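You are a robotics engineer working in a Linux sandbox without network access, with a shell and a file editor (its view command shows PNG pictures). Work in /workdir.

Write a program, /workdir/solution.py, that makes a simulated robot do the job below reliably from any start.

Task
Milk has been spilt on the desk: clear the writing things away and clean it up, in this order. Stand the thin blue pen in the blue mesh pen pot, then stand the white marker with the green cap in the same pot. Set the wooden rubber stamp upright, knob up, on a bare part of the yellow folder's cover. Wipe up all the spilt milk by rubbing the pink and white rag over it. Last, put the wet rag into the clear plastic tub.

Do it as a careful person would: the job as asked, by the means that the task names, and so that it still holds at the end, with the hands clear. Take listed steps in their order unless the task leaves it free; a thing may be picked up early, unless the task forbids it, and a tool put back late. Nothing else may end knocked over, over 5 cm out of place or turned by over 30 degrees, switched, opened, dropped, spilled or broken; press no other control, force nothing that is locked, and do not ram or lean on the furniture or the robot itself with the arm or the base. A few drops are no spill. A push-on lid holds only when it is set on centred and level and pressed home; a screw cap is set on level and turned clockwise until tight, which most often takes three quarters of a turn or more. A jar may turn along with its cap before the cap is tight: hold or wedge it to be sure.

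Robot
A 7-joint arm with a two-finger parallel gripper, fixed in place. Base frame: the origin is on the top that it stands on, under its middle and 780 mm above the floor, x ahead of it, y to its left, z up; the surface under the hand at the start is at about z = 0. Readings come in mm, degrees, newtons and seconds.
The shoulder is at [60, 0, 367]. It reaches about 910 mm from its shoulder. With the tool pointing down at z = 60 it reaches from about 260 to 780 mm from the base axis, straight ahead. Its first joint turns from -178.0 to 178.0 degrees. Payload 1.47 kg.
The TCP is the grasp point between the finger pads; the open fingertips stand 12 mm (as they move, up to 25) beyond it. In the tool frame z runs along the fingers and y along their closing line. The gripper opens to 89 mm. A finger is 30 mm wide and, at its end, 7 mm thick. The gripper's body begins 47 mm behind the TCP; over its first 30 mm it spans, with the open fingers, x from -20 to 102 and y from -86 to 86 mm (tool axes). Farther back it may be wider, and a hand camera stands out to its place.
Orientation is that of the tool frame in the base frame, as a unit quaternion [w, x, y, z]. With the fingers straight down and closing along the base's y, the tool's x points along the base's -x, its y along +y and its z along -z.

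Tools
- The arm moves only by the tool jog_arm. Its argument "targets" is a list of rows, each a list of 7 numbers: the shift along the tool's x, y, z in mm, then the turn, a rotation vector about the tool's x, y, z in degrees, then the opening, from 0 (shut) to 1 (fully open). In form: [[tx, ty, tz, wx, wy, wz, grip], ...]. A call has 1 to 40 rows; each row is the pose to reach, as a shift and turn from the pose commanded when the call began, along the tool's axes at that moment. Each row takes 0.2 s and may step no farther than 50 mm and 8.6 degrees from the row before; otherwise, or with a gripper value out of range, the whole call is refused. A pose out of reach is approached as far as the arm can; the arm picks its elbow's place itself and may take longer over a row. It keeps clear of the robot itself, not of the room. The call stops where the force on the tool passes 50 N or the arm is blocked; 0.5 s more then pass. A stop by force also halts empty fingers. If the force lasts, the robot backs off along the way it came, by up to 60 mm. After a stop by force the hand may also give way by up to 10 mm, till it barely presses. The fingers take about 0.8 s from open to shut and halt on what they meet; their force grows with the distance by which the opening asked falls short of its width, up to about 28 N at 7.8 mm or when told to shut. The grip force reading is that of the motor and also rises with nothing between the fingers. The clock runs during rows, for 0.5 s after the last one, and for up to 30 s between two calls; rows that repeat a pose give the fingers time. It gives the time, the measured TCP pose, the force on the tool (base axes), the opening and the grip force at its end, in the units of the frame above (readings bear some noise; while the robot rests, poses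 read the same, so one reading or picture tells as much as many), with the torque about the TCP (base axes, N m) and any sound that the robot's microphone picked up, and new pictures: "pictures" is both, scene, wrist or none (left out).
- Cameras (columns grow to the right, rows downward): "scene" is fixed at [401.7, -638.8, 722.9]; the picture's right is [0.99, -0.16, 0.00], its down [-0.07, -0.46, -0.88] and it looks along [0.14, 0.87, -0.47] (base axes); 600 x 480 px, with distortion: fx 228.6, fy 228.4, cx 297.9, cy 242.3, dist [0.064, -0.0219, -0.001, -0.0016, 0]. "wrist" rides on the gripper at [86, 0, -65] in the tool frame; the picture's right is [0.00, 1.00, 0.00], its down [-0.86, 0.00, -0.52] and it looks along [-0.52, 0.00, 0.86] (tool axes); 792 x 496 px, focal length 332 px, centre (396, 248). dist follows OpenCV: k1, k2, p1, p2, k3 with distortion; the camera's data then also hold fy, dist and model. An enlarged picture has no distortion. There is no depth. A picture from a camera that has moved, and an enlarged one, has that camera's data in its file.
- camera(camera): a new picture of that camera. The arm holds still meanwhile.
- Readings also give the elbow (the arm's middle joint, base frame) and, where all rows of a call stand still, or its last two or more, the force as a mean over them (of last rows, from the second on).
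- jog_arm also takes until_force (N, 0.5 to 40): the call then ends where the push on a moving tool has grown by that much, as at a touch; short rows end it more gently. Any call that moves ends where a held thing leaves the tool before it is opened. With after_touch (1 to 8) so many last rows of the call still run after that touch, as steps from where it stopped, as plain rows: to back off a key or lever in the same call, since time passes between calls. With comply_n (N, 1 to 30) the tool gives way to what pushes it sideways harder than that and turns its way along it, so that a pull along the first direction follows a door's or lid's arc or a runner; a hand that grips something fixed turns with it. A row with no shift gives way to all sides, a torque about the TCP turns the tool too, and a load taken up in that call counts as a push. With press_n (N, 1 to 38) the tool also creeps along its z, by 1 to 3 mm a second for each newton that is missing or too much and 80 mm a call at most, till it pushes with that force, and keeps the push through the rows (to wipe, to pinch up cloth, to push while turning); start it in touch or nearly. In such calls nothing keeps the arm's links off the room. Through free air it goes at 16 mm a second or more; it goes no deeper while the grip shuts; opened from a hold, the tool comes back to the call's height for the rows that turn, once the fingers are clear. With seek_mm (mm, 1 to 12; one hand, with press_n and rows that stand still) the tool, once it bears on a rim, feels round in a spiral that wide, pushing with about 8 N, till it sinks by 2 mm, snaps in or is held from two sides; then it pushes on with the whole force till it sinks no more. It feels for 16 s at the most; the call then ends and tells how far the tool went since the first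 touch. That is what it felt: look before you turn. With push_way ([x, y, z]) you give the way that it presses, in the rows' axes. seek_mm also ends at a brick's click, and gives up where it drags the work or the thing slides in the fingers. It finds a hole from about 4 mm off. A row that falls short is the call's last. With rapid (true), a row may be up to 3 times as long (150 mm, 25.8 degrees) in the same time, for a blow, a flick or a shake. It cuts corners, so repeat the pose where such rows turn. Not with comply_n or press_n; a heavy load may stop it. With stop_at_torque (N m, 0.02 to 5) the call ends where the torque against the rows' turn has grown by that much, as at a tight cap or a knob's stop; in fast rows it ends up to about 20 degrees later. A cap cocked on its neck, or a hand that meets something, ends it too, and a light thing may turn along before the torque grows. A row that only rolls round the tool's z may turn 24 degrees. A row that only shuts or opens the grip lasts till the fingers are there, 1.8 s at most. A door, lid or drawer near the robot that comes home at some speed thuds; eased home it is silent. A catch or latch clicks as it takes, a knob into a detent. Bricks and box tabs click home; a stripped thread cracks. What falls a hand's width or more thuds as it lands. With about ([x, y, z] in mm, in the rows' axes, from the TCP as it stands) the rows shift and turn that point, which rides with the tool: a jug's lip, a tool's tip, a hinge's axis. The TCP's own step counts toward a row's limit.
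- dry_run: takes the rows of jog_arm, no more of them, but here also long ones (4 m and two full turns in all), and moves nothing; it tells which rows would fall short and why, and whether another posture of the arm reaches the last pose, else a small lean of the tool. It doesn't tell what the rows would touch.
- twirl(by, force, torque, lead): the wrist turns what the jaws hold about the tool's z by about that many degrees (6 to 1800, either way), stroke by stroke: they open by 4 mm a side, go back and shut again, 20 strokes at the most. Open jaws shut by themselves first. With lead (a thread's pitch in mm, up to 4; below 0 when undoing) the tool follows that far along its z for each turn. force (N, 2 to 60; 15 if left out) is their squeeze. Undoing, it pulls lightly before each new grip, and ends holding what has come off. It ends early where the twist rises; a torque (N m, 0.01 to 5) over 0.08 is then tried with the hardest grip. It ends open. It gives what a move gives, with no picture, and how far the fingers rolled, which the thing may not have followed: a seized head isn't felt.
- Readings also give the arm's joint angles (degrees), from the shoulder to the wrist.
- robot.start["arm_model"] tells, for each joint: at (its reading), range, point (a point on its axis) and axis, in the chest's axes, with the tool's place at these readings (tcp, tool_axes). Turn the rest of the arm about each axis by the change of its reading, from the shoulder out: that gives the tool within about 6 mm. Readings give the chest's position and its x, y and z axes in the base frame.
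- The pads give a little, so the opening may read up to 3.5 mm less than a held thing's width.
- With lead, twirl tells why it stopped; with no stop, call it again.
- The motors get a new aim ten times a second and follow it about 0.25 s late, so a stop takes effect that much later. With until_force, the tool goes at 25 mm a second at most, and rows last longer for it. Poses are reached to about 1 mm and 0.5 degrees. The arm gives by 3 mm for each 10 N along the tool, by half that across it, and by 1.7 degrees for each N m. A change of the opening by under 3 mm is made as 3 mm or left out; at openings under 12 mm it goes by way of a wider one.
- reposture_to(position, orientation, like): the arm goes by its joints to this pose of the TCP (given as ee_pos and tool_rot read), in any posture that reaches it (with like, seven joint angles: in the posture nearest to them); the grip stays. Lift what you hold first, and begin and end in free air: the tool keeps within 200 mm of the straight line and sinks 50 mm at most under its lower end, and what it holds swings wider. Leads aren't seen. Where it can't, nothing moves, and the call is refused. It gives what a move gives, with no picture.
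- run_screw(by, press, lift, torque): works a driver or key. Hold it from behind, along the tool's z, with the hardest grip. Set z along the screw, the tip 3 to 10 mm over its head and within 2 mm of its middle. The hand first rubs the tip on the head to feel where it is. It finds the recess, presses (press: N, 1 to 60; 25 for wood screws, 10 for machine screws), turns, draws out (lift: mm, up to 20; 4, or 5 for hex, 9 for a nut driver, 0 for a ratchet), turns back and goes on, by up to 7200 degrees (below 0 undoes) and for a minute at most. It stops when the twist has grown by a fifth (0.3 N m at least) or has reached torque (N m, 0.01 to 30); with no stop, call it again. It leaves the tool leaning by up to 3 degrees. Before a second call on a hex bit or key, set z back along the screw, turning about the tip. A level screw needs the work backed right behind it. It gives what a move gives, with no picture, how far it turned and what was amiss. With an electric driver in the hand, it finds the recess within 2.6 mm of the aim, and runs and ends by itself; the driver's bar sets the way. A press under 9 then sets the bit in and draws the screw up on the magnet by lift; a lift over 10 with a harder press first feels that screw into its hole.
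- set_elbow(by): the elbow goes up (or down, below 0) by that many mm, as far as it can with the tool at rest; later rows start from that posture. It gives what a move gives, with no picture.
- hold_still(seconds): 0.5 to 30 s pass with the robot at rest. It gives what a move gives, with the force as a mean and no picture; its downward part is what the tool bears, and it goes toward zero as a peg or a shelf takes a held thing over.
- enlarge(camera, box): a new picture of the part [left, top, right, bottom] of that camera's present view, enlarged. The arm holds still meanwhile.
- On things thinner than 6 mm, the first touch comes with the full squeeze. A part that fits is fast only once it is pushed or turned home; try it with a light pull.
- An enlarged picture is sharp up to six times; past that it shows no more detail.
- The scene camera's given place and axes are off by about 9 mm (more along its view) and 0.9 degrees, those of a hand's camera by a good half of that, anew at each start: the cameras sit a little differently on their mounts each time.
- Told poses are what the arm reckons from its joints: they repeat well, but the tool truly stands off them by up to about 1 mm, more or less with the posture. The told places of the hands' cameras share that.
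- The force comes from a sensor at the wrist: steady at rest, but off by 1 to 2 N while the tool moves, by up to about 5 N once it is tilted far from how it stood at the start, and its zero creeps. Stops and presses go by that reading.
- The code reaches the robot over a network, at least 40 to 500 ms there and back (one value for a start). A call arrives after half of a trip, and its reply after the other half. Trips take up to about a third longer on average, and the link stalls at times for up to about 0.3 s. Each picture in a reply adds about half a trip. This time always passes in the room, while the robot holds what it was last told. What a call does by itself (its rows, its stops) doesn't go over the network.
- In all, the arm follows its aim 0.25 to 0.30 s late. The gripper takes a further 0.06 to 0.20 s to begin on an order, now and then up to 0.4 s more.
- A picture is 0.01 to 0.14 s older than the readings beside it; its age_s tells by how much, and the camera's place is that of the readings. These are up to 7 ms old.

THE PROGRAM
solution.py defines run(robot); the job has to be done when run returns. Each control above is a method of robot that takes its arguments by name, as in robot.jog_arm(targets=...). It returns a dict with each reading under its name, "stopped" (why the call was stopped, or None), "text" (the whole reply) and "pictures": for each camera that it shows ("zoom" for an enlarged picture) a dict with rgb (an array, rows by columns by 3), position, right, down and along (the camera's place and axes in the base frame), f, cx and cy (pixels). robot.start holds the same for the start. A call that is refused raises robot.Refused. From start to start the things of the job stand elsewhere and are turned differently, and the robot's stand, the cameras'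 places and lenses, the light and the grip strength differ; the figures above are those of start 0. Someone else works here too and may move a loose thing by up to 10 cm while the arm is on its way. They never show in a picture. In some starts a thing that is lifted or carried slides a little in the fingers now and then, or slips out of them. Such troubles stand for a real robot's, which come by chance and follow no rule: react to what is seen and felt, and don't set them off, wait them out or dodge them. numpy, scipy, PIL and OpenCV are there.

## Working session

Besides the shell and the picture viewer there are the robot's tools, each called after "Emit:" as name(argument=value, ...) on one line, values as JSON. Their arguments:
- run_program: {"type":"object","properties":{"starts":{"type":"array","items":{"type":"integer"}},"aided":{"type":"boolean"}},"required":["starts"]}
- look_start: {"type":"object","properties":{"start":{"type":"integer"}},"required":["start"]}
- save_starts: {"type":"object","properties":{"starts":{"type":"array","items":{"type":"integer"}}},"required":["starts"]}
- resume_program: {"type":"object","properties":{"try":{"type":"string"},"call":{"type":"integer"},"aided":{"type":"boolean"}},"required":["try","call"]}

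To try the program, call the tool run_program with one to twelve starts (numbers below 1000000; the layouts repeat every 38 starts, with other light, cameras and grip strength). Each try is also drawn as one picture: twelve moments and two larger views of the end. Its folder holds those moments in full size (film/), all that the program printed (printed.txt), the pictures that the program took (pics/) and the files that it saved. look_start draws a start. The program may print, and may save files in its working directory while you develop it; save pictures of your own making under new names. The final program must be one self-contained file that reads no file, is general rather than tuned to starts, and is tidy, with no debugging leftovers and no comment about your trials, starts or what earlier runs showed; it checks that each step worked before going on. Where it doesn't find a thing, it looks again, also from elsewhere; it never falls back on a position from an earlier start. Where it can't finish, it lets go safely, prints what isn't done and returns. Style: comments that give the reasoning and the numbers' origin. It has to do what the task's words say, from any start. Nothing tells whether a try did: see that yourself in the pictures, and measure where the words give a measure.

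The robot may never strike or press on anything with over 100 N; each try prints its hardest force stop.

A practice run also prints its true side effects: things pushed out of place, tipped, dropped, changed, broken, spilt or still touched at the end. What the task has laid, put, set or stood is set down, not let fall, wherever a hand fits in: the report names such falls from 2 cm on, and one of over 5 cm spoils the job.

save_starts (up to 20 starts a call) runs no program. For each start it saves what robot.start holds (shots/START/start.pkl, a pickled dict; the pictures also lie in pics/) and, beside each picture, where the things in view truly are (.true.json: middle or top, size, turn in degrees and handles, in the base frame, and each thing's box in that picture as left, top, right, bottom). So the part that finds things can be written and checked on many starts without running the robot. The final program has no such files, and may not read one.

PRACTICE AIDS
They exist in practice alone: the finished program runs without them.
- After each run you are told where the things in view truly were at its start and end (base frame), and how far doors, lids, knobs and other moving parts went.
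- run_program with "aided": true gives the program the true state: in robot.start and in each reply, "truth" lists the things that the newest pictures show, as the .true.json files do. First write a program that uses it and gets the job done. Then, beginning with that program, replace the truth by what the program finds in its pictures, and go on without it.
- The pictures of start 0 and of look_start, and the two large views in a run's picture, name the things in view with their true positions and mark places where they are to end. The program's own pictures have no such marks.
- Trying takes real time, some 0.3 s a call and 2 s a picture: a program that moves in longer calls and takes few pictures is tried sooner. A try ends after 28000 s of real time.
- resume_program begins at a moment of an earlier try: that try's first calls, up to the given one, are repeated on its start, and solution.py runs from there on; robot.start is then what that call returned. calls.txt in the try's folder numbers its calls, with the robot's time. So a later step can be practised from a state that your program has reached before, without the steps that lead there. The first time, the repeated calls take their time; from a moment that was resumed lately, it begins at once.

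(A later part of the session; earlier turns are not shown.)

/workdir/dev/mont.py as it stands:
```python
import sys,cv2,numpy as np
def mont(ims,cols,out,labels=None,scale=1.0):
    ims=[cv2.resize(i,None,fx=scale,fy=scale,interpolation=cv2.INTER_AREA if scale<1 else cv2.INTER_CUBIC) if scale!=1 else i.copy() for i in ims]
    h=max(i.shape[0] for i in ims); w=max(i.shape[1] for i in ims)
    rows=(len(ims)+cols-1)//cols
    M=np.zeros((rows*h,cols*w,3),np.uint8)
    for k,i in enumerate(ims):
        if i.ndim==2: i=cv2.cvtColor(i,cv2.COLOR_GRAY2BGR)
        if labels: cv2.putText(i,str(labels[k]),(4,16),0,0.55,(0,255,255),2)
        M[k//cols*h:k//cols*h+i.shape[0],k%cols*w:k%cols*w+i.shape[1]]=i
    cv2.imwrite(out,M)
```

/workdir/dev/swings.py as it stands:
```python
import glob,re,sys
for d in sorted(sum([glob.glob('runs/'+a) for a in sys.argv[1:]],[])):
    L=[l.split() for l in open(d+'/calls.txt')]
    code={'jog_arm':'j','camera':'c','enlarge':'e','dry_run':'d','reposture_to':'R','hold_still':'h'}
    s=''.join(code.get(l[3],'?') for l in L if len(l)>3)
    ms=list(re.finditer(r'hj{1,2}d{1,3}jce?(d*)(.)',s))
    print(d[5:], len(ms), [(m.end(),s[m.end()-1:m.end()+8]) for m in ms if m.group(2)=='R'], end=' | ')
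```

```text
truly, at the start (base frame, mm): pen middle [687.0, -113.0, 5.0], turned -165.0 degrees; pen pot middle [395.0, -82.0, 49.0], turned 61.0 degrees; marker pen middle [654.0, -43.0, 9.0], turned 14.0 degrees; rubber stamp middle [295.0, -47.0, 39.0], turned -102.0 degrees; yellow folder middle [503.0, 370.0, 25.0], turned 6.0 degrees; pink rag middle [767.0, 219.0, 8.0], its own corners [[701.0, 137.0, 1.0], [823.0, 185.0, 1.0], [842.0, 296.0, 5.0], [690.0, 297.0, 1.0]], 46% lying open; clear tub middle [400.0, 70.0, 30.0], turned 0.0 degrees
truly, at the end (base frame, mm): pen middle [396.0, -75.0, 63.0], turned -49.0 degrees; pen pot middle [395.0, -82.0, 49.0], turned 61.0 degrees; marker pen middle [385.0, -83.0, 66.0], turned 129.0 degrees; rubber stamp middle [604.0, 307.0, 61.0], turned -35.0 degrees; yellow folder middle [503.0, 370.0, 25.0], turned 6.0 degrees; pink rag middle [398.0, 56.0, 23.0], its own corners [[445.0, 56.0, 16.0], [402.0, 28.0, 5.0], [379.0, 80.0, 5.0], [394.0, 33.0, 8.0]], 14% lying open; clear tub middle [400.0, 70.0, 30.0], turned 0.0 degrees; near lead plug middle [217.0, 259.0, 20.0], turned 125.0 degrees; crumpled plastic bag middle [212.0, 246.0, 4.0], its own corners [[109.0, 159.0, 7.0], [298.0, 169.0, 0.0], [316.0, 330.0, 1.0], [116.0, 328.0, 0.0]], 80% lying open; near power lead middle [196.0, 236.0, 6.0]; video lead middle [396.0, 307.0, 4.0]; top paper sheet middle [435.0, 339.0, 26.0], its own corners [[349.0, 224.0, 14.0], [544.0, 244.0, 16.0], [522.0, 454.0, 37.0], [327.0, 433.0, 36.0]], 100% lying open; bottom paper sheet middle [437.0, 338.0, 25.0], its own corners [[346.0, 226.0, 14.0], [542.0, 239.0, 15.0], [528.0, 449.0, 36.0], [332.0, 436.0, 35.0]], 100% lying open; middle paper sheet middle [434.0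, 340.0, 26.0], its own corners [[352.0, 222.0, 14.0], [546.0, 248.0, 17.0], [517.0, 458.0, 37.0], [323.0, 431.0, 35.0]], 100% lying open; near video lead plug middle [269.0, 337.0, 8.0], turned -98.0 degrees; lower blue folder cover middle [512.0, 324.0, 16.0], turned to -0.0 degrees (shut 0.0, open 178.0)
truly, parts that move: computer power button slides from 0 (shut) to 2 (open) mm: -0 at the start, -0 to -0 on the way, -0 at the end; lower blue folder cover turns from 0 (shut) to 178 (open) degrees: -0 at the start, -0 to -0 on the way, -0 at the end; upper blue folder cover turns from 0 (shut) to 178 (open) degrees: -0 at the start, -0 to -0 on the way, -0 at the end; left key slides from 0 (shut) to 3 (open) mm: -0 at the start, -0 to -0 on the way, -0 at the end; yellow folder cover turns from 0 (shut) to 178 (open) degrees: -0 at the start, -0 to -0 on the way, -0 at the end; down key slides from 0 (shut) to 3 (open) mm: -0 at the start, -0 to -0 on the way, -0 at the end; right key slides from 0 (shut) to 3 (open) mm: -0 at the start, -0 to -0 on the way, -0 at the end; right ctrl key slides from 0 (shut) to 3 (open) mm: -0 at the start, -0 to -0 on the way, 0 at the end
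Trying again: the pen is no longer where it was
The job is done.

start 5127: the program ran to its end; ended at 539 s after 330 calls; force stops 0; side effects: none; picture: runs/064_start5127/film.png
truly, at the start (base frame, mm): pen middle [697.0, -78.0, 5.0], turned 130.0 degrees; pen pot middle [416.0, -83.0, 49.0], turned 53.0 degrees; marker pen middle [574.0, 94.0, 9.0], turned -44.0 degrees; rubber stamp middle [157.0, -10.0, 39.0], turned 82.0 degrees; yellow folder middle [553.0, 370.0, 25.0], turned 6.0 degrees; pink rag middle [817.0, 219.0, 8.0], its own corners [[751.0, 137.0, 1.0], [873.0, 185.0, 1.0], [892.0, 296.0, 5.0], [740.0, 297.0, 1.0]], 46% lying open; clear tub middle [450.0, 70.0, 30.0], turned 0.0 degrees; near lead plug middle [267.0, 259.0, 20.0], turned 125.0 degrees; near power lead middle [246.0, 236.0, 6.0]; crumpled plastic bag middle [262.0, 246.0, 4.0], its own corners [[159.0, 159.0, 7.0], [348.0, 169.0, 0.0], [366.0, 330.0, 1.0], [166.0, 328.0, 0.0]], 80% lying open; video lead middle [446.0, 307.0, 4.0]; near video lead plug middle [319.0, 337.0, 8.0], turned -98.0 degrees; top paper sheet middle [485.0, 339.0, 26.0], its own corners [[399.0, 224.0, 14.0], [594.0, 244.0, 16.0], [572.0, 454.0, 37.0], [377.0, 433.0, 35.0]], 100% lying open; middle paper sheet middle [485.0, 340.0, 26.0], its own corners [[402.0, 222.0, 14.0], [596.0, 248.0, 17.0], [567.0, 458.0, 37.0], [373.0, 431.0, 35.0]], 100% lying open; bottom paper sheet middle [487.0, 338.0, 25.0], its own corners [[396.0, 226.0, 14.0], [592.0, 239.0, 15.0], [578.0, 450.0, 36.0], [382.0, 436.0, 35.0]], 100% lying open; near lead connector middle [232.0, 304.0, 9.0], turned -84.0 degrees
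truly, at the end (base frame, mm): pen middle [414.0, -91.0, 62.0], turned 118.0 degrees; pen pot middle [416.0, -83.0, 49.0], turned 53.0 degrees; marker pen middle [428.0, -64.0, 72.0], turned 71.0 degrees; rubber stamp middle [666.0, 318.0, 62.0], turned -1.0 degrees; yellow folder middle [553.0, 370.0, 25.0], turned 6.0 degrees; pink rag middle [450.0, 68.0, 21.0], its own corners [[423.0, 75.0, 7.0], [419.0, 70.0, 5.0], [494.0, 34.0, 5.0], [478.0, 89.0, 10.0]], 18% lying open; clear tub middle [450.0, 70.0, 30.0], turned 0.0 degrees; near power lead middle [246.0, 236.0, 6.0]; near lead plug middle [267.0, 259.0, 20.0], turned 125.0 degrees; crumpled plastic bag middle [262.0, 246.0, 4.0], its own corners [[159.0, 159.0, 7.0], [348.0, 169.0, 0.0], [366.0, 330.0, 1.0], [166.0, 328.0, 0.0]], 80% lying open; video lead middle [446.0, 307.0, 4.0]; near lead connector middle [232.0, 304.0, 9.0], turned -84.0 degrees; near video lead plug middle [319.0, 337.0, 8.0], turned -98.0 degrees; top paper sheet middle [485.0, 338.0, 26.0], its own corners [[399.0, 223.0, 14.0], [594.0, 244.0, 16.0], [572.0, 454.0, 37.0], [377.0, 433.0, 35.0]], 100% lying open; bottom paper sheet middle [487.0, 338.0, 25.0], its own corners [[396.0, 226.0, 14.0], [592.0, 239.0, 15.0], [578.0, 449.0, 36.0], [382.0, 436.0, 35.0]], 100% lying open; middle paper sheet middle [484.0, 340.0, 26.0], its own corners [[402.0, 222.0, 14.0], [596.0, 248.0, 17.0], [567.0, 457.0, 37.0], [373.0, 431.0, 35.0]], 100% lying open
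truly, parts that move: computer power button slides from 0 (shut) to 2 (open) mm: -0 at the start, -0 to -0 on the way, -0 at the end; lower blue folder cover turns from 0 (shut) to 178 (open) degrees: -0 at the start, -0 to -0 on the way, -0 at the end; upper blue folder cover turns from 0 (shut) to 178 (open) degrees: -0 at the start, -0 to -0 on the way, -0 at the end; yellow folder cover turns from 0 (shut) to 178 (open) degrees: -0 at the start, -0 to -0 on the way, -0 at the end; down key slides from 0 (shut) to 3 (open) mm: -0 at the start, -0 to -0 on the way, -0 at the end; up key slides from 0 (shut) to 3 (open) mm: -0 at the start, -0 to -0 on the way, -0 at the end; left key slides from 0 (shut) to 3 (open) mm: -0 at the start, -0 to -0 on the way, -0 at the end; right monitor screen turns from 0 (shut) to 16 (open) degrees: -0 at the start, -0 to -0 on the way, -0 at the end
Trying again: the marker isn't in the fingers
Trying again: the stamp is no longer where it was
The job is done.

start 5128: the program ran to its end; ended at 551 s after 314 calls; force stops 0; side effects: none; picture: runs/064_start5128/film.png
truly, at the start (base frame, mm): pen middle [650.0, -22.0, 5.0], turned -4.0 degrees; pen pot middle [530.0, -88.0, 49.0], turned -92.0 degrees; marker pen middle [613.0, 111.0, 9.0], turned 124.0 degrees; rubber stamp middle [389.0, -37.0, 39.0], turned 173.0 degrees; yellow folder middle [553.0, 370.0, 25.0], turned 6.0 degrees; pink rag middle [817.0, 219.0, 8.0], its own corners [[751.0, 137.0, 1.0], [873.0, 185.0, 1.0], [892.0, 296.0, 5.0], [740.0, 297.0, 1.0]], 46% lying open; clear tub middle [478.0, 90.0, 30.0], turned 175.0 degrees; top paper sheet middle [485.0, 339.0, 26.0], its own corners [[399.0, 224.0, 14.0], [594.0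, 244.0, 16.0], [572.0, 454.0, 37.0], [377.0, 433.0, 35.0]], 100% lying open; bottom paper sheet middle [487.0, 338.0, 25.0], its own corners [[396.0, 226.0, 14.0], [592.0, 239.0, 15.0], [578.0, 450.0, 36.0], [382.0, 436.0, 35.0]], 100% lying open; middle paper sheet middle [485.0, 340.0, 26.0], its own corners [[402.0, 222.0, 14.0], [596.0, 248.0, 17.0], [567.0, 458.0, 37.0], [373.0, 431.0, 35.0]], 100% lying open; video lead middle [446.0, 307.0, 4.0]; near lead plug middle [267.0, 259.0, 20.0], turned 125.0 degrees; lower blue folder cover middle [562.0, 324.0, 16.0], turned to -0.0 degrees (shut 0.0, open 178.0); upper blue folder cover middle [555.0, 339.0, 21.0], turned to -0.0 degrees (shut 0.0, open 178.0); lower blue folder middle [563.0, 323.0, 14.0], turned 4.0 degrees; upper blue folder middle [556.0, 338.0, 19.0], turned 4.0 degrees
truly, at the end (base frame, mm): pen middle [446.0, -94.0, 72.0], turned 50.0 degrees; pen pot middle [467.0, -81.0, 49.0], turned -91.0 degrees; marker pen middle [461.0, -71.0, 66.0], turned -177.0 degrees; rubber stamp middle [664.0, 320.0, 62.0], turned -114.0 degrees; yellow folder middle [553.0, 370.0, 25.0], turned 6.0 degrees; pink rag middle [478.0, 83.0, 21.0], its own corners [[495.0, 70.0, 5.0], [495.0, 93.0, 5.0], [454.0, 95.0, 5.0], [449.0, 33.0, 5.0]], 16% lying open; clear tub middle [478.0, 90.0, 30.0], turned 175.0 degrees; near power lead middle [246.0, 236.0, 6.0]; near lead plug middle [267.0, 259.0, 20.0], turned 125.0 degrees; crumpled plastic bag middle [262.0, 246.0, 4.0], its own corners [[159.0, 159.0, 7.0], [348.0, 169.0, 0.0], [366.0, 330.0, 1.0], [166.0, 328.0, 0.0]], 80% lying open; video lead middle [446.0, 307.0, 4.0]; near lead connector middle [232.0, 304.0, 9.0], turned -84.0 degrees; near video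 lead plug middle [319.0, 337.0, 8.0], turned -98.0 degrees; top paper sheet middle [485.0, 339.0, 26.0], its own corners [[399.0, 224.0, 14.0], [594.0, 244.0, 16.0], [572.0, 454.0, 37.0], [377.0, 433.0, 36.0]], 100% lying open; bottom paper sheet middle [487.0, 337.0, 25.0], its own corners [[396.0, 226.0, 14.0], [592.0, 239.0, 15.0], [578.0, 449.0, 36.0], [382.0, 436.0, 35.0]], 100% lying open; middle paper sheet middle [484.0, 340.0, 26.0], its own corners [[402.0, 222.0, 14.0], [596.0, 248.0, 17.0], [567.0, 458.0, 37.0], [373.0, 431.0, 35.0]], 100% lying open
truly, parts that move: lower blue folder cover turns from 0 (shut) to 178 (open) degrees: -0 at the start, -0 to -0 on the way, -0 at the end; upper blue folder cover turns from 0 (shut) to 178 (open) degrees: -0 at the start, -0 to -0 on the way, -0 at the end; computer power button slides from 0 (shut) to 2 (open) mm: -0 at the start, -0 to -0 on the way, -0 at the end; yellow folder cover turns from 0 (shut) to 178 (open) degrees: -0 at the start, -0 to -0 on the way, -0 at the end; left key slides from 0 (shut) to 3 (open) mm: -0 at the start, -0 to -0 on the way, -0 at the end; down key slides from 0 (shut) to 3 (open) mm: -0 at the start, -0 to -0 on the way, -0 at the end; right monitor screen turns from 0 (shut) to 16 (open) degrees: -0 at the start, -0 to -0 on the way, -0 at the end; right key slides from 0 (shut) to 3 (open) mm: -0 at the start, -0 to -0 on the way, -0 at the end
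Trying again: the arm was stopped: stopped in row 6: the held thing left the tool; the commanded pose is now the measured one
The job is done.

start 5129: the program ran to its end; ended at 471 s after 343 calls; force stops 0; side effects: marker on the floor; picture: runs/064_start5129/film.png
truly, at the start (base frame, mm): pen middle [615.0, -95.0, 5.0], turned 0.0 degrees; pen pot middle [403.0, -82.0, 49.0], turned 175.0 degrees; marker pen middle [590.0, 40.0, 9.0], turned -77.0 degrees; rubber stamp middle [264.0, 8.0, 39.0], turned -17.0 degrees; yellow folder middle [503.0, 370.0, 25.0], turned 6.0 degrees; pink rag middle [767.0, 219.0, 8.0], its own corners [[701.0, 137.0, 1.0], [823.0, 185.0, 1.0], [842.0, 296.0, 5.0], [690.0, 297.0, 1.0]], 46% lying open; clear tub middle [423.0, 71.0, 30.0], turned -172.0 degrees; top paper sheet middle [435.0, 339.0, 26.0], its own corners [[349.0, 224.0, 14.0], [544.0, 244.0, 16.0], [522.0, 454.0, 37.0], [327.0, 433.0, 35.0]], 100% lying open; middle paper sheet middle [435.0, 340.0, 26.0], its own corners [[352.0, 222.0, 14.0], [546.0, 248.0, 17.0], [517.0, 458.0, 37.0], [323.0, 431.0, 35.0]], 100% lying open; bottom paper sheet middle [437.0, 338.0, 25.0], its own corners [[346.0, 226.0, 14.0], [542.0, 239.0, 15.0], [528.0, 450.0, 36.0], [332.0, 436.0, 35.0]], 100% lying open; video lead middle [396.0, 307.0, 4.0]; far lead connector middle [301.0, 349.0, 9.0], turned -92.0 degrees; near video lead plug middle [269.0, 337.0, 8.0], turned -98.0 degrees; upper blue folder cover middle [505.0, 339.0, 21.0], turned to -0.0 degrees (shut 0.0, open 178.0); computer case middle [225.0, 544.0, 145.0], turned -5.0 degrees; near lead plug middle [217.0, 259.0, 20.0], turned 125.0 degrees
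truly, at the end (base frame, mm): pen middle [407.0, -85.0, 62.0], turned 144.0 degrees; pen pot middle [403.0, -82.0, 49.0], turned 176.0 degrees; rubber stamp middle [264.0, 8.0, 39.0], turned -17.0 degrees; yellow folder middle [503.0, 370.0, 25.0], turned 6.0 degrees; pink rag middle [767.0, 219.0, 8.0], its own corners [[701.0, 137.0, 1.0], [823.0, 185.0, 1.0], [842.0, 296.0, 5.0], [690.0, 297.0, 1.0]], 46% lying open; clear tub middle [423.0, 71.0, 30.0], turned -172.0 degrees
truly, parts that move: upper blue folder cover turns from 0 (shut) to 178 (open) degrees: -0 at the start, -0 to -0 on the way, -0 at the end; computer power button slides from 0 (shut) to 2 (open) mm: -0 at the start, -0 to -0 on the way, -0 at the end; lower blue folder cover turns from 0 (shut) to 178 (open) degrees: -0 at the start, -0 to -0 on the way, -0 at the end; left key slides from 0 (shut) to 3 (open) mm: -0 at the start, -0 to -0 on the way, -0 at the end; yellow folder cover turns from 0 (shut) to 178 (open) degrees: -0 at the start, -0 to -0 on the way, -0 at the end; down key slides from 0 (shut) to 3 (open) mm: -0 at the start, -0 to -0 on the way, -0 at the end; right key slides from 0 (shut) to 3 (open) mm: -0 at the start, -0 to -0 on the way, -0 at the end; right ctrl key slides from 0 (shut) to 3 (open) mm: -0 at the start, -0 to -0 on the way, -0 at the end
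Trying again: the arm was stopped: stopped in row 21: the held thing left the tool; the commanded pose is now the measured one
Trying again: the marker is nowhere to be seen
Trying again: the marker is nowhere to be seen
Trying again: the marker is nowhere to be seen
Trying again: the marker is nowhere to be seen
Trying again: the marker is nowhere to be seen
Trying again: the marker is nowhere to be seen
Trying again: the marker is nowhere to be seen
Trying again: the marker is nowhere to be seen
Trying again: the marker is nowhere to be seen
Not done: stand the marker in the pot; set the stamp on the folder; wipe up the milk; put the rag into the tub

start 5130: the program ran to its end; ended at 496 s after 259 calls; force stops 0; side effects: none; picture: runs/064_start5130/film.png
truly, at the start (base frame, mm): pen middle [765.0, -99.0, 5.0], turned -153.0 degrees; pen pot middle [550.0, -91.0, 49.0], turned -139.0 degrees; marker pen middle [677.0, 70.0, 9.0], turned 126.0 degrees; rubber stamp middle [406.0, -73.0, 39.0], turned -75.0 degrees; yellow folder middle [603.0, 370.0, 25.0], turned 6.0 degrees; pink rag middle [867.0, 219.0, 8.0], its own corners [[801.0, 137.0, 1.0], [923.0, 185.0, 1.0], [942.0, 296.0, 5.0], [790.0, 297.0, 1.0]], 46% lying open; clear tub middle [505.0, 77.0, 30.0], turned -17.0 degrees; near power lead middle [296.0, 236.0, 6.0]; near lead plug middle [317.0, 259.0, 20.0], turned 125.0 degrees; crumpled plastic bag middle [312.0, 246.0, 4.0], its own corners [[209.0, 159.0, 7.0], [398.0, 169.0, 0.0], [416.0, 330.0, 1.0], [216.0, 328.0, 0.0]], 80% lying open; near lead connector middle [282.0, 304.0, 9.0], turned -84.0 degrees; small bubble wrap scrap middle [255.0, 315.0, 18.0], its own corners [[240.0, 261.0, 10.0], [308.0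, 296.0, 29.0], [269.0, 368.0, 7.0], [202.0, 331.0, 3.0]], 95% lying open; near video lead plug middle [369.0, 337.0, 8.0], turned -98.0 degrees
truly, at the end (base frame, mm): pen middle [529.0, -108.0, 74.0], turned -141.0 degrees; pen pot middle [550.0, -91.0, 49.0], turned -139.0 degrees; marker pen middle [539.0, -93.0, 68.0], turned -175.0 degrees; rubber stamp middle [706.0, 311.0, 61.0], turned -92.0 degrees; yellow folder middle [603.0, 370.0, 25.0], turned 6.0 degrees; pink rag middle [506.0, 93.0, 23.0], its own corners [[496.0, 125.0, 6.0], [519.0, 114.0, 5.0], [496.0, 58.0, 5.0], [540.0, 90.0, 5.0]], 13% lying open; clear tub middle [505.0, 77.0, 30.0], turned -17.0 degrees; near power lead middle [296.0, 236.0, 6.0]; near lead plug middle [317.0, 259.0, 20.0], turned 125.0 degrees; crumpled plastic bag middle [312.0, 246.0, 4.0], its own corners [[209.0, 159.0, 7.0], [398.0, 169.0, 0.0], [416.0, 330.0, 1.0], [216.0, 328.0, 0.0]], 80% lying open; near lead connector middle [282.0, 304.0, 9.0], turned -84.0 degrees; small bubble wrap scrap middle [255.0, 315.0, 18.0], its own corners [[240.0, 261.0, 10.0], [308.0, 296.0, 29.0], [269.0, 368.0, 7.0], [202.0, 331.0, 3.0]], 95% lying open; near video lead plug middle [369.0, 337.0, 8.0], turned -98.0 degrees; video lead middle [496.0, 307.0, 4.0]; far lead connector middle [401.0, 349.0, 9.0], turned -92.0 degrees; top paper sheet middle [536.0, 339.0, 26.0], its own corners [[449.0, 224.0, 14.0], [644.0, 244.0, 16.0], [622.0, 454.0, 37.0], [427.0, 433.0, 36.0]], 100% lying open
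truly, parts that move: computer power button slides from 0 (shut) to 2 (open) mm: -0 at the start, -0 to -0 on the way, -0 at the end; lower blue folder cover turns from 0 (shut) to 178 (open) degrees: -0 at the start, -0 to -0 on the way, -0 at the end; upper blue folder cover turns from 0 (shut) to 178 (open) degrees: -0 at the start, -0 to -0 on the way, -0 at the end; yellow folder cover turns from 0 (shut) to 178 (open) degrees: -0 at the start, -0 to -0 on the way, -0 at the end; right ctrl key slides from 0 (shut) to 3 (open) mm: -0 at the start, -0 to -0 on the way, 0 at the end; right shift key slides from 0 (shut) to 3 (open) mm: -0 at the start, -0 to -0 on the way, -0 at the end; left key slides from 0 (shut) to 3 (open) mm: -0 at the start, -0 to -0 on the way, -0 at the end; right monitor screen turns from 0 (shut) to 16 (open) degrees: -0 at the start, -0 to -0 on the way, -0 at the end
The job is done.

start 5131: the program ran to its end; ended at 478 s after 273 calls; force stops 0; side effects: none; picture: runs/064_start5131/film.png
truly, at the start (base frame, mm): pen middle [776.0, -81.0, 5.0], turned -13.0 degrees; pen pot middle [451.0, -81.0, 49.0], turned -82.0 degrees; marker pen middle [575.0, 7.0, 9.0], turned -108.0 degrees; rubber stamp middle [248.0, -3.0, 39.0], turned -13.0 degrees; yellow folder middle [553.0, 370.0, 25.0], turned 6.0 degrees; pink rag middle [817.0, 219.0, 8.0], its own corners [[751.0, 137.0, 1.0], [873.0, 185.0, 1.0], [892.0, 296.0, 5.0], [740.0, 297.0, 1.0]], 46% lying open; clear tub middle [391.0, 68.0, 30.0], turned 84.0 degrees
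truly, at the end (base frame, mm): pen middle [452.0, -105.0, 71.0], turned 118.0 degrees; pen pot middle [451.0, -81.0, 49.0], turned -82.0 degrees; marker pen middle [470.0, -82.0, 72.0], turned -103.0 degrees; rubber stamp middle [668.0, 315.0, 62.0], turned -72.0 degrees; yellow folder middle [553.0, 370.0, 25.0], turned 6.0 degrees; pink rag middle [391.0, 76.0, 20.0], its own corners [[418.0, 84.0, 5.0], [377.0, 104.0, 5.0], [317.0, 32.0, 5.0], [414.0, 54.0, 5.0]], 20% lying open; clear tub middle [391.0, 68.0, 30.0], turned 84.0 degrees; near power lead middle [246.0, 236.0, 6.0]; near lead plug middle [267.0, 259.0, 20.0], turned 125.0 degrees; crumpled plastic bag middle [262.0, 246.0, 4.0], its own corners [[159.0, 159.0, 7.0], [348.0, 169.0, 0.0], [366.0, 330.0, 1.0], [166.0, 328.0, 0.0]], 80% lying open; video lead middle [446.0, 307.0, 4.0]; near lead connector middle [232.0, 304.0, 9.0], turned -84.0 degrees; near video lead plug middle [319.0, 337.0, 8.0], turned -98.0 degrees; top paper sheet middle [486.0, 339.0, 26.0], its own corners [[399.0, 224.0, 14.0], [594.0, 244.0, 16.0], [572.0, 454.0, 37.0], [377.0, 433.0, 36.0]], 100% lying open; bottom paper sheet middle [487.0, 338.0, 25.0], its own corners [[396.0, 226.0, 14.0], [592.0, 239.0, 15.0], [578.0, 449.0, 36.0], [382.0, 436.0, 35.0]], 100% lying open; middle paper sheet middle [485.0, 340.0, 26.0], its own corners [[402.0, 222.0, 14.0], [596.0, 248.0, 17.0], [567.0, 458.0, 37.0], [373.0, 431.0, 35.0]], 100% lying open
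truly, parts that move: computer power button slides from 0 (shut) to 2 (open) mm: -0 at the start, -0 to -0 on the way, -0 at the end; lower blue folder cover turns from 0 (shut) to 178 (open) degrees: -0 at the start, -0 to -0 on the way, -0 at the end; upper blue folder cover turns from 0 (shut) to 178 (open) degrees: -0 at the start, -0 to -0 on the way, -0 at the end; yellow folder cover turns from 0 (shut) to 178 (open) degrees: -0 at the start, -0 to -0 on the way, -0 at the end; number pad zero key slides from 0 (shut) to 3 (open) mm: -0 at the start, -0 to -0 on the way, -0 at the end; left key slides from 0 (shut) to 3 (open) mm: -0 at the start, -0 to -0 on the way, -0 at the end; down key slides from 0 (shut) to 3 (open) mm: -0 at the start, -0 to -0 on the way, -0 at the end; up key slides from 0 (shut) to 3 (open) mm: -0 at the start, -0 to -0 on the way, -0 at the end
The job is done.
```

```bash
cd /workdir && LAST=9 python dev/endcheck.py '064_*' 2>&1 | tail -3; OMP_NUM_THREADS=1 python dev/t_drops.py '064_*' | tr '\n' ' '; echo; mkdir -p tmp/drops_old && mv tmp/drops/0[45]* tmp/drops/06[0-3]* tmp/drops_old/; OMP_NUM_THREADS=1 python dev/t_drops2.py | head -4; python dev/swings.py '064_*'; python - <<'E'
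import cv2
a=cv2.imread('/workdir/tmp/b.png'); cv2.imwrite('/workdir/tmp/b.png',cv2.resize(a,None,fx=.85,fy=.85,interpolation=cv2.INTER_AREA))
E
```

```text
('064_start5120', 147, [65, 66, 73, 74, 78, 79], 90) ('064_start5122', 180, [47, 48, 55, 56], 67) ('064_start5123', 183, [30, 31, 38, 39], 50) ('064_start5124', 165, [72, 82, 83, 90, 91], 102) ('064_start5125', 201, [29, 30, 37, 38], 49) ('064_start5126', 206, [37, 38, 45, 46], 57) ('064_start5127', 162, [45, 46, 53, 54], 65) ('064_start5128', 170, [38, 39, 46, 47], 58) ('064_start5129', 163, [], 126) ('064_start5130', 255, [29, 30, 37, 38], 49) ('064_start5131', 213, [29, 30, 37, 38], 49) ('064_start5158', 151, [39, 40, 47, 48], 59) 
11
([], '064_start5158', np.float64(0.98))
([], '064_start5131', np.float64(0.98))
([], '064_start5130', np.float64(0.98))
064_start5120 4 [] | 064_start5122 5 [(37, 'RdjjdjjRc')] | 064_start5123 3 [] | 064_start5124 4 [] | 064_start5125 3 [] | 064_start5126 3 [] | 064_start5127 3 [] | 064_start5128 4 [] | 064_start5129 2 [] | 064_start5130 3 [] | 064_start5131 3 [] | 064_start5158 4 [] | 
```

View /workdir/tmp/b.png

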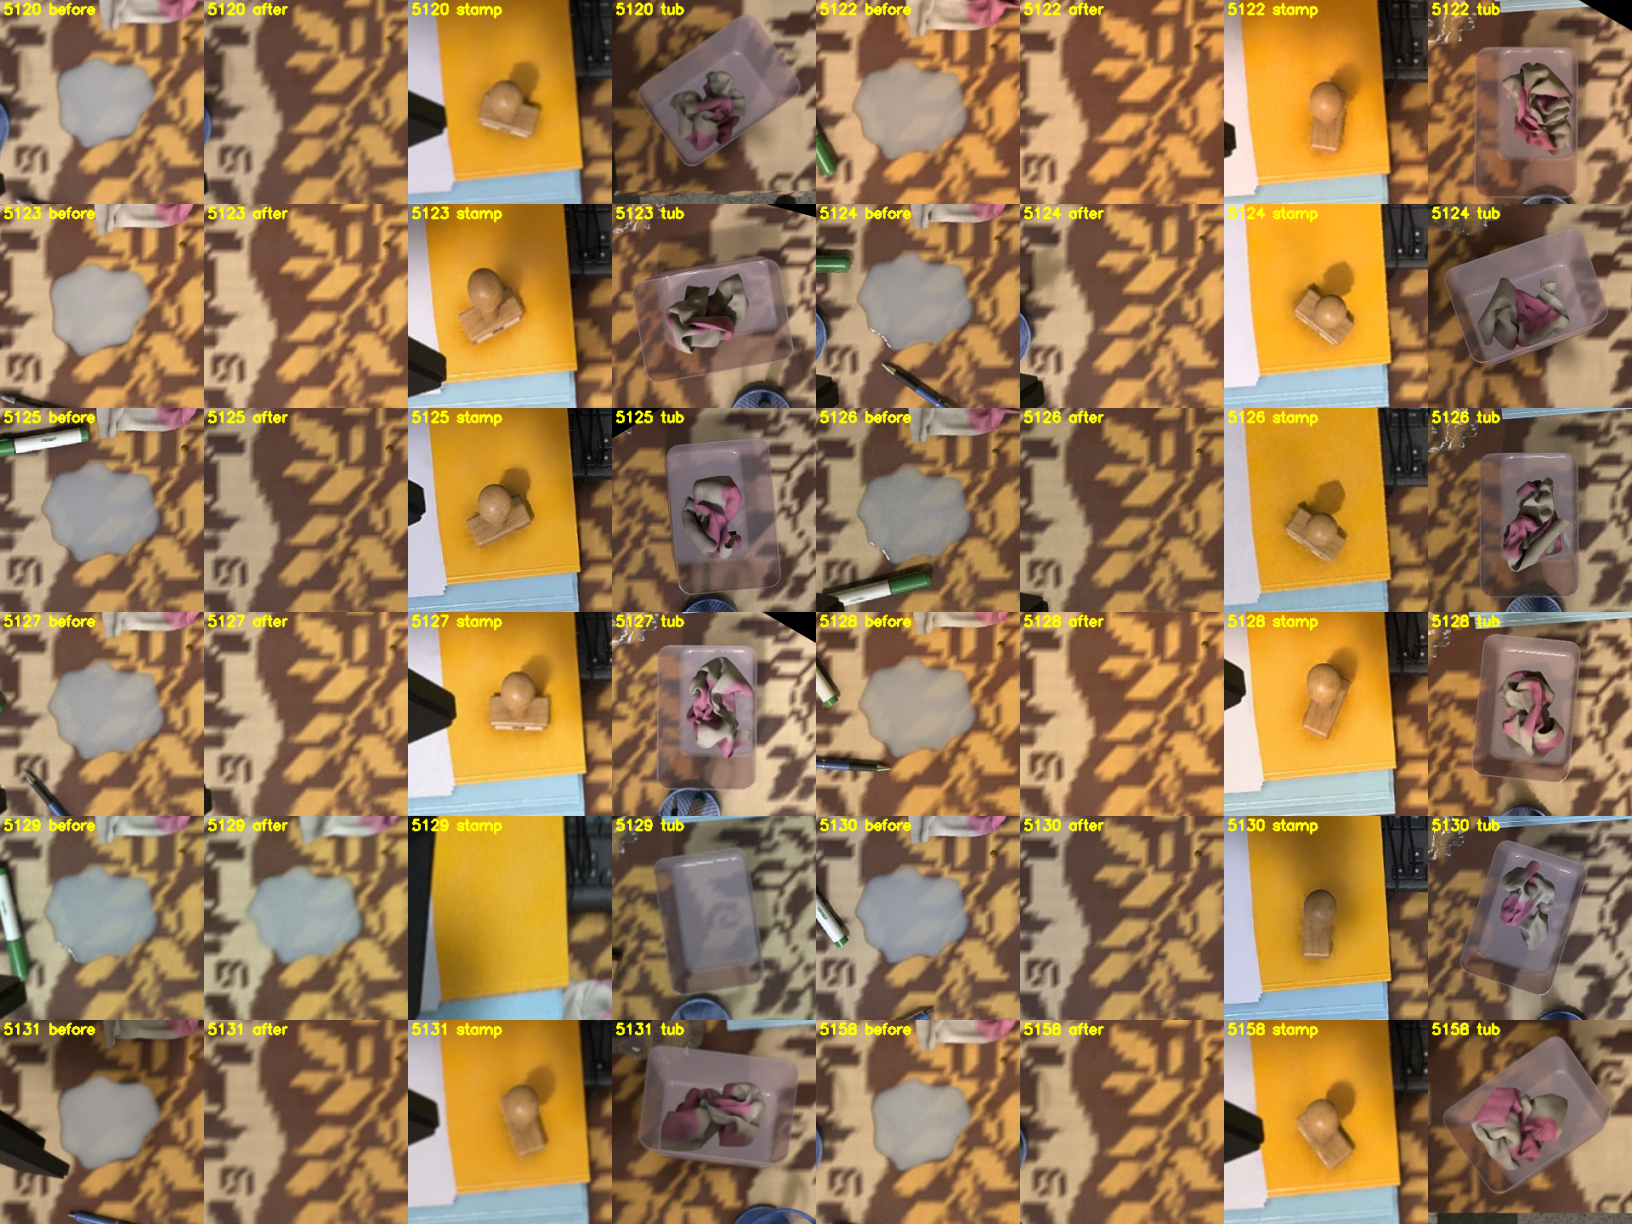

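```bash
cd /workdir && sed -n '55,135p' runs/064_start5129/calls.txt | awk '{printf "%s %s %s | ", $1,$2,$4}'; echo; ls runs/064_start5129/pics | sed -n '1,140p' | grep png | tr '\n' ' '; cat dev/show.py
```

```text
55 91.0 jog_arm | 56 92.7 jog_arm | 57 94.3 hold_still | 58 95.8 jog_arm | 59 97.4 hold_still | 60 99.0 jog_arm | 61 99.0 enlarge | 62 100.3 jog_arm | 63 102.2 jog_arm | 64 103.6 jog_arm | 65 105.3 reposture_to | 66 105.4 camera | 67 106.8 reposture_to | 68 106.8 camera | 69 110.1 reposture_to | 70 110.4 camera | 71 116.6 jog_arm | 72 119.4 reposture_to | 73 119.4 dry_run | 74 119.5 camera | 75 119.5 enlarge | 76 124.5 jog_arm | 77 124.6 camera | 78 124.7 enlarge | 79 126.2 hold_still | 80 129.0 jog_arm | 81 131.2 jog_arm | 82 132.2 hold_still | 83 133.4 jog_arm | 84 133.5 dry_run | 85 134.9 jog_arm | 86 134.9 camera | 87 135.0 enlarge | 88 136.6 dry_run | 89 141.4 jog_arm | 90 142.6 jog_arm | 91 144.0 jog_arm | 92 147.7 reposture_to | 93 147.7 camera | 94 149.3 reposture_to | 95 149.3 camera | 96 149.4 enlarge | 97 153.1 reposture_to | 98 153.2 camera | 99 157.0 reposture_to | 100 157.0 camera | 101 157.1 enlarge | 102 158.9 reposture_to | 103 159.0 camera | 104 160.8 reposture_to | 105 160.8 camera | 106 160.9 enlarge | 107 165.1 reposture_to | 108 165.2 camera | 109 166.8 reposture_to | 110 166.8 camera | 111 168.7 reposture_to | 112 168.7 camera | 113 171.1 reposture_to | 114 171.1 camera | 115 172.6 reposture_to | 116 172.6 camera | 117 174.1 reposture_to | 118 174.1 camera | 119 180.2 jog_arm | 120 183.0 reposture_to | 121 183.0 camera | 122 184.6 reposture_to | 123 184.6 camera | 124 184.7 enlarge | 125 188.8 reposture_to | 126 188.9 camera | 127 193.0 reposture_to | 128 193.1 camera | 129 193.2 enlarge | 130 195.1 reposture_to | 131 195.2 camera | 132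 197.0 reposture_to | 133 197.1 camera | 134 197.2 enlarge | 135 201.4 reposture_to | 
000_scene.png 000_wrist.png 001_scene.png 004_wrist.png 007_wrist.png 009_wrist.png 010_zoom.png 013_wrist.png 015_wrist.png 016_zoom.png 019_wrist.png 021_wrist.png 022_zoom.png 027_wrist.png 028_zoom.png 031_wrist.png 032_zoom.png 041_wrist.png 042_zoom.png 047_wrist.png 048_zoom.png 075_zoom.png 081_wrist.png 084_wrist.png 086_wrist.png 091_wrist.png 092_zoom.png 095_wrist.png 096_zoom.png 105_wrist.png 106_zoom.png 113_wrist.png 116_wrist.png 117_zoom.png 119_wrist.png 121_wrist.png 122_zoom.png 125_wrist.png 127_wrist.png 128_zoom.png 130_wrist.png 132_wrist.png 135_wrist.png 137_wrist.png 139_wrist.png 141_wrist.png 145_wrist.png 147_wrist.png 148_zoom.png 150_wrist.png 153_wrist.png 154_zoom.png 156_wrist.png 158_wrist.png 159_zoom.png 161_wrist.png 163_wrist.png 166_wrist.png 168_wrist.png 170_wrist.png 172_wrist.png 176_wrist.png 178_wrist.png 179_zoom.png 181_wrist.png 184_wrist.png 185_zoom.png 187_wrist.png 189_wrist.png 190_zoom.png import sys,glob; sys.path.insert(0,'/workdir/dev')
from mont import *
run=sorted(glob.glob(f'/workdir/runs/{sys.argv[1]}*'))[-1]; cols=int(sys.argv[2]); sc=float(sys.argv[3])
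f=sorted(glob.glob(run+'/pics/*.png'))
if len(sys.argv)>4:
    a=sys.argv[4:]
    if a[0] in('zoom','wrist','scene'):
        f=[x for x in f if a[0] in x]
        if len(a)>1: f=f[int(a[1]):int(a[2]) if len(a)>2 else None]
    else: f=[x for n in a for x in f if x.split('/')[-1].startswith('%03d'%int(n))]
else: f=f[2:]
mont([cv2.resize(cv2.imread(x),None,fx=sc,fy=sc,interpolation=cv2.INTER_AREA) for x in f],cols,'/workdir/tmp/a.png',[x.split('/')[-1][:-4] for x in f])
print(len(f))
```

```bash
cd /workdir && python dev/show.py 064_start5129 3 0.6 92 96 105 106 113 116 117 119 122 && cp tmp/a.png tmp/a1.png; ls runs/064_start5124/pics | grep png | sed -n 1,75p | tr '\n' ' '; echo; sed -n '1,110p' runs/064_start5124/calls.txt | awk '{printf "%s %s %s|", $1,$2,substr($4,1,3)}'
```

```text
9
000_scene.png 000_wrist.png 001_scene.png 004_wrist.png 007_wrist.png 009_wrist.png 010_zoom.png 013_wrist.png 015_wrist.png 016_zoom.png 019_wrist.png 021_wrist.png 022_zoom.png 027_wrist.png 028_zoom.png 031_wrist.png 032_zoom.png 041_wrist.png 042_zoom.png 047_wrist.png 048_zoom.png 059_zoom.png 068_wrist.png 070_wrist.png 072_wrist.png 078_wrist.png 079_zoom.png 082_wrist.png 083_zoom.png 092_wrist.png 093_zoom.png 097_wrist.png 098_zoom.png 102_wrist.png 105_wrist.png 106_zoom.png 108_wrist.png 111_wrist.png 112_zoom.png 114_wrist.png 116_wrist.png 117_zoom.png 119_wrist.png 122_wrist.png 124_wrist.png 126_wrist.png 128_wrist.png 130_wrist.png 135_wrist.png 137_wrist.png 138_zoom.png 141_wrist.png 143_wrist.png 144_zoom.png 146_wrist.png 148_wrist.png 149_zoom.png 152_wrist.png 154_wrist.png 156_wrist.png 158_wrist.png 160_wrist.png 163_wrist.png 168_wrist.png 171_wrist.png 172_zoom.png 174_wrist.png 176_wrist.png 177_zoom.png 180_wrist.png 182_wrist.png 183_zoom.png 185_wrist.png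 187_wrist.png 188_zoom.png 
1 0.1 cam|2 0.9 jog|3 4.7 rep|4 4.8 cam|5 7.2 rep|6 7.3 cam|7 9.6 rep|8 9.6 cam|9 9.8 enl|10 13.5 rep|11 13.6 cam|12 17.5 rep|13 17.6 cam|14 17.7 enl|15 19.6 rep|16 19.7 cam|17 21.5 rep|18 21.6 cam|19 21.7 enl|20 37.5 jog|21 40.1 rep|22 40.2 dry|23 40.3 cam|24 40.5 enl|25 46.1 jog|26 46.2 cam|27 46.3 enl|28 47.9 hol|29 50.8 jog|30 53.1 jog|31 54.2 hol|32 55.6 jog|33 55.7 dry|34 57.3 jog|35 57.3 cam|36 57.5 enl|37 59.4 dry|38 65.2 jog|39 65.3 cam|40 65.5 enl|41 68.0 jog|42 73.0 jog|43 74.5 hol|44 76.4 jog|45 78.0 hol|46 79.6 jog|47 81.2 hol|48 82.8 jog|49 82.9 enl|50 84.5 jog|51 87.1 jog|52 88.5 jog|53 90.0 rep|54 92.6 rep|55 93.9 rep|56 94.0 cam|57 95.7 rep|58 95.7 cam|59 97.5 rep|60 97.6 cam|61 104.7 jog|62 107.2 rep|63 107.3 dry|64 107.4 cam|65 107.6 enl|66 112.6 jog|67 112.7 cam|68 112.8 enl|69 114.4 hol|70 117.2 jog|71 119.5 jog|72 120.6 hol|73 122.2 jog|74 122.3 dry|75 123.7 jog|76 123.8 cam|77 123.9 enl|78 125.6 dry|79 131.0 jog|80 131.1 cam|81 131.2 enl|82 131.4 dry|83 132.8 jog|84 135.9 rep|85 136.0 cam|86 138.3 rep|87 138.4 cam|88 138.5 enl|89 142.5 rep|90 142.6 cam|91 147.6 rep|92 147.7 cam|93 147.8 enl|94 149.8 rep|95 149.8 cam|96 151.7 rep|97 151.8 cam|98 151.9 enl|99 154.6 rep|100 154.7 cam|101 156.5 rep|102 156.6 cam|103 158.9 rep|104 158.9 cam|105 160.2 rep|106 160.3 cam|107 162.0 rep|108 162.1 cam|109 164.2 rep|110 164.3 cam|
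```

View /workdir/tmp/a1.png

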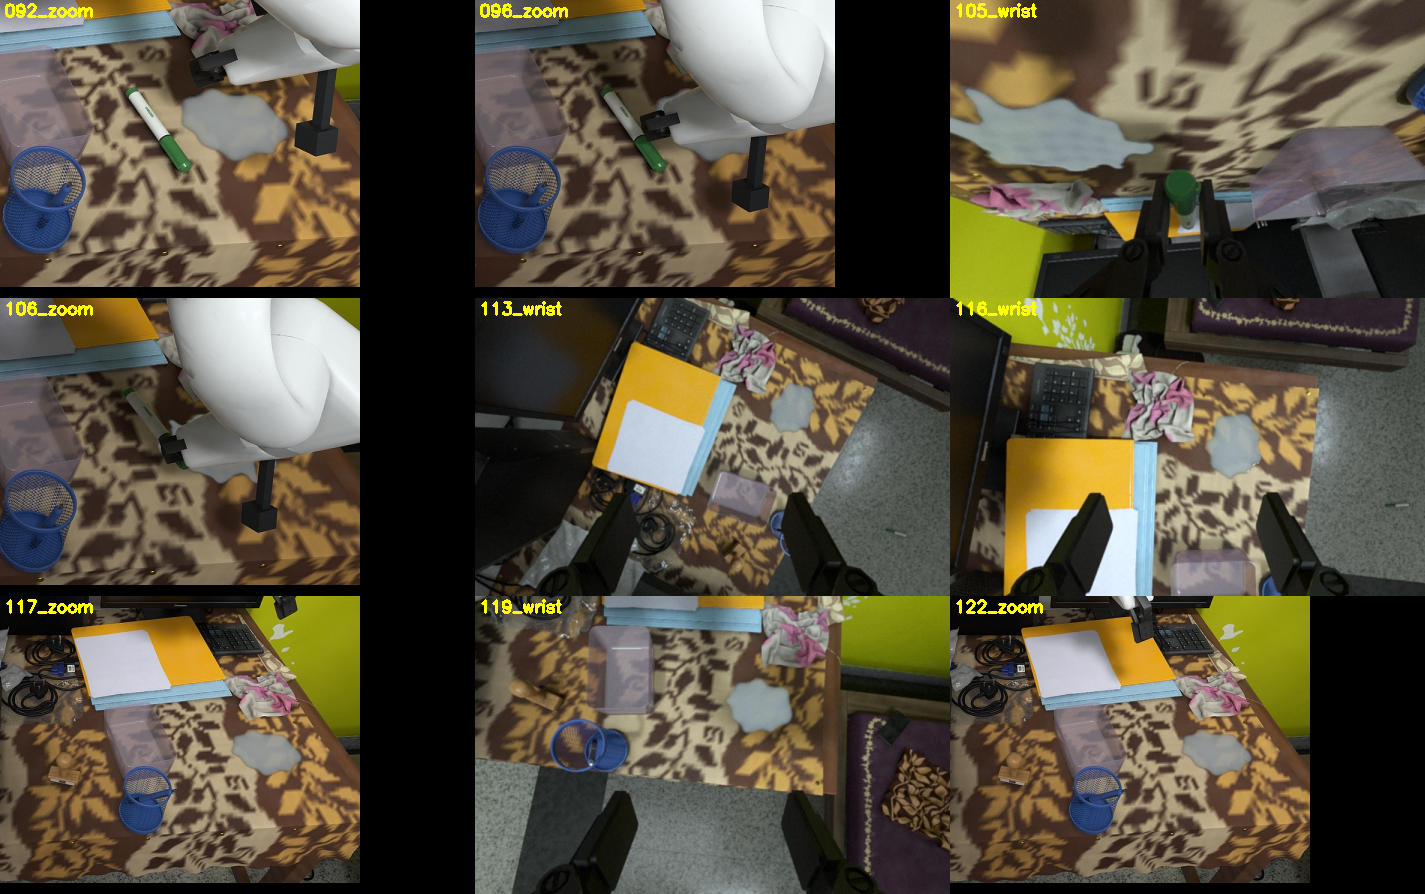

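```bash
cd /workdir && sed -n '/    def bring_over/,/    def release/p' solution.py; sed -n '/    def carry/,/^    def [a-z_]*(self/p' solution.py | head -60
```

```text
    def bring_over(self, destination, target, opening):
        """Carries the held thing over its place, and gives the pose to sink to."""
        arm, scene, thing = self.arm, self.scene, self.held
        for _ in range(6):
            options = plans(scene, destination(scene, thing, self.grip, opening), thing.rise,
                            arm.joints, 90)
            if not options:
                if target is not None:      # to be taken up again by another grip
                    self.set_aside()
                raise Trouble(f"the {thing.name} can't be put down as it was held")
            plan, way = first_carry(scene, arm, thing, self.eyes.in_plain_view(options, thing.rise))
            if way:
                arm.go(*way)
            elif not (arm.travel(plan.joints, scene.solids())
                      and arm.can_follow([plan.pose], scene.solids(), 0)):
                scene.barred.append(plan.pose)
                continue
            self.check_held()
            self.measure_grip(self.review(plan.pose.pos))
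            pose = self.still_good(plan, destination(scene, thing, self.grip, opening))
            if pose is not None:
                arm.go(shifted(pose, thing.rise * UP))
                return pose
        raise Trouble(f"the {thing.name} can't be brought over its place")

    def release(self, target, opening, rise):
```

```bash
cd /workdir && python dev/show.py 064_start5124 4 0.55 97 98 102 105 108 111 114 116 119 122 124 135 137 141 143 146 && cp tmp/a.png tmp/a1.png; sed -n '/^def first_carry/,/^def [a-z_]*(.*):$/p' solution.py | head -50; grep -n "^def carry\|^def .*carry\|^def .*route" solution.py
```

```text
16
def first_carry(scene, arm, thing, options):
    """The first of the good plans that a thing can be carried to on straight lines, and the way.

    Failing that, it is the first plan and no way: the arm then has to swing there by its joints.
    """
    tried, solids = [], scene.solids(thing)
    for plan in options:
        if len(tried) < 6 and plan.cost < options[0].cost + 5 and unlike(plan, tried):
            tried.append(plan)
            routes = scene.routes(arm.pose.pos, plan.pose.pos)
            way = arm.straight_way(plan, thing.rise, solids, routes)
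            if way:
                return plan, way
    return options[0], None


def with_clearance(poses, cost, solids, opening, wanted=14.0):
1627:def first_carry(scene, arm, thing, options):
```

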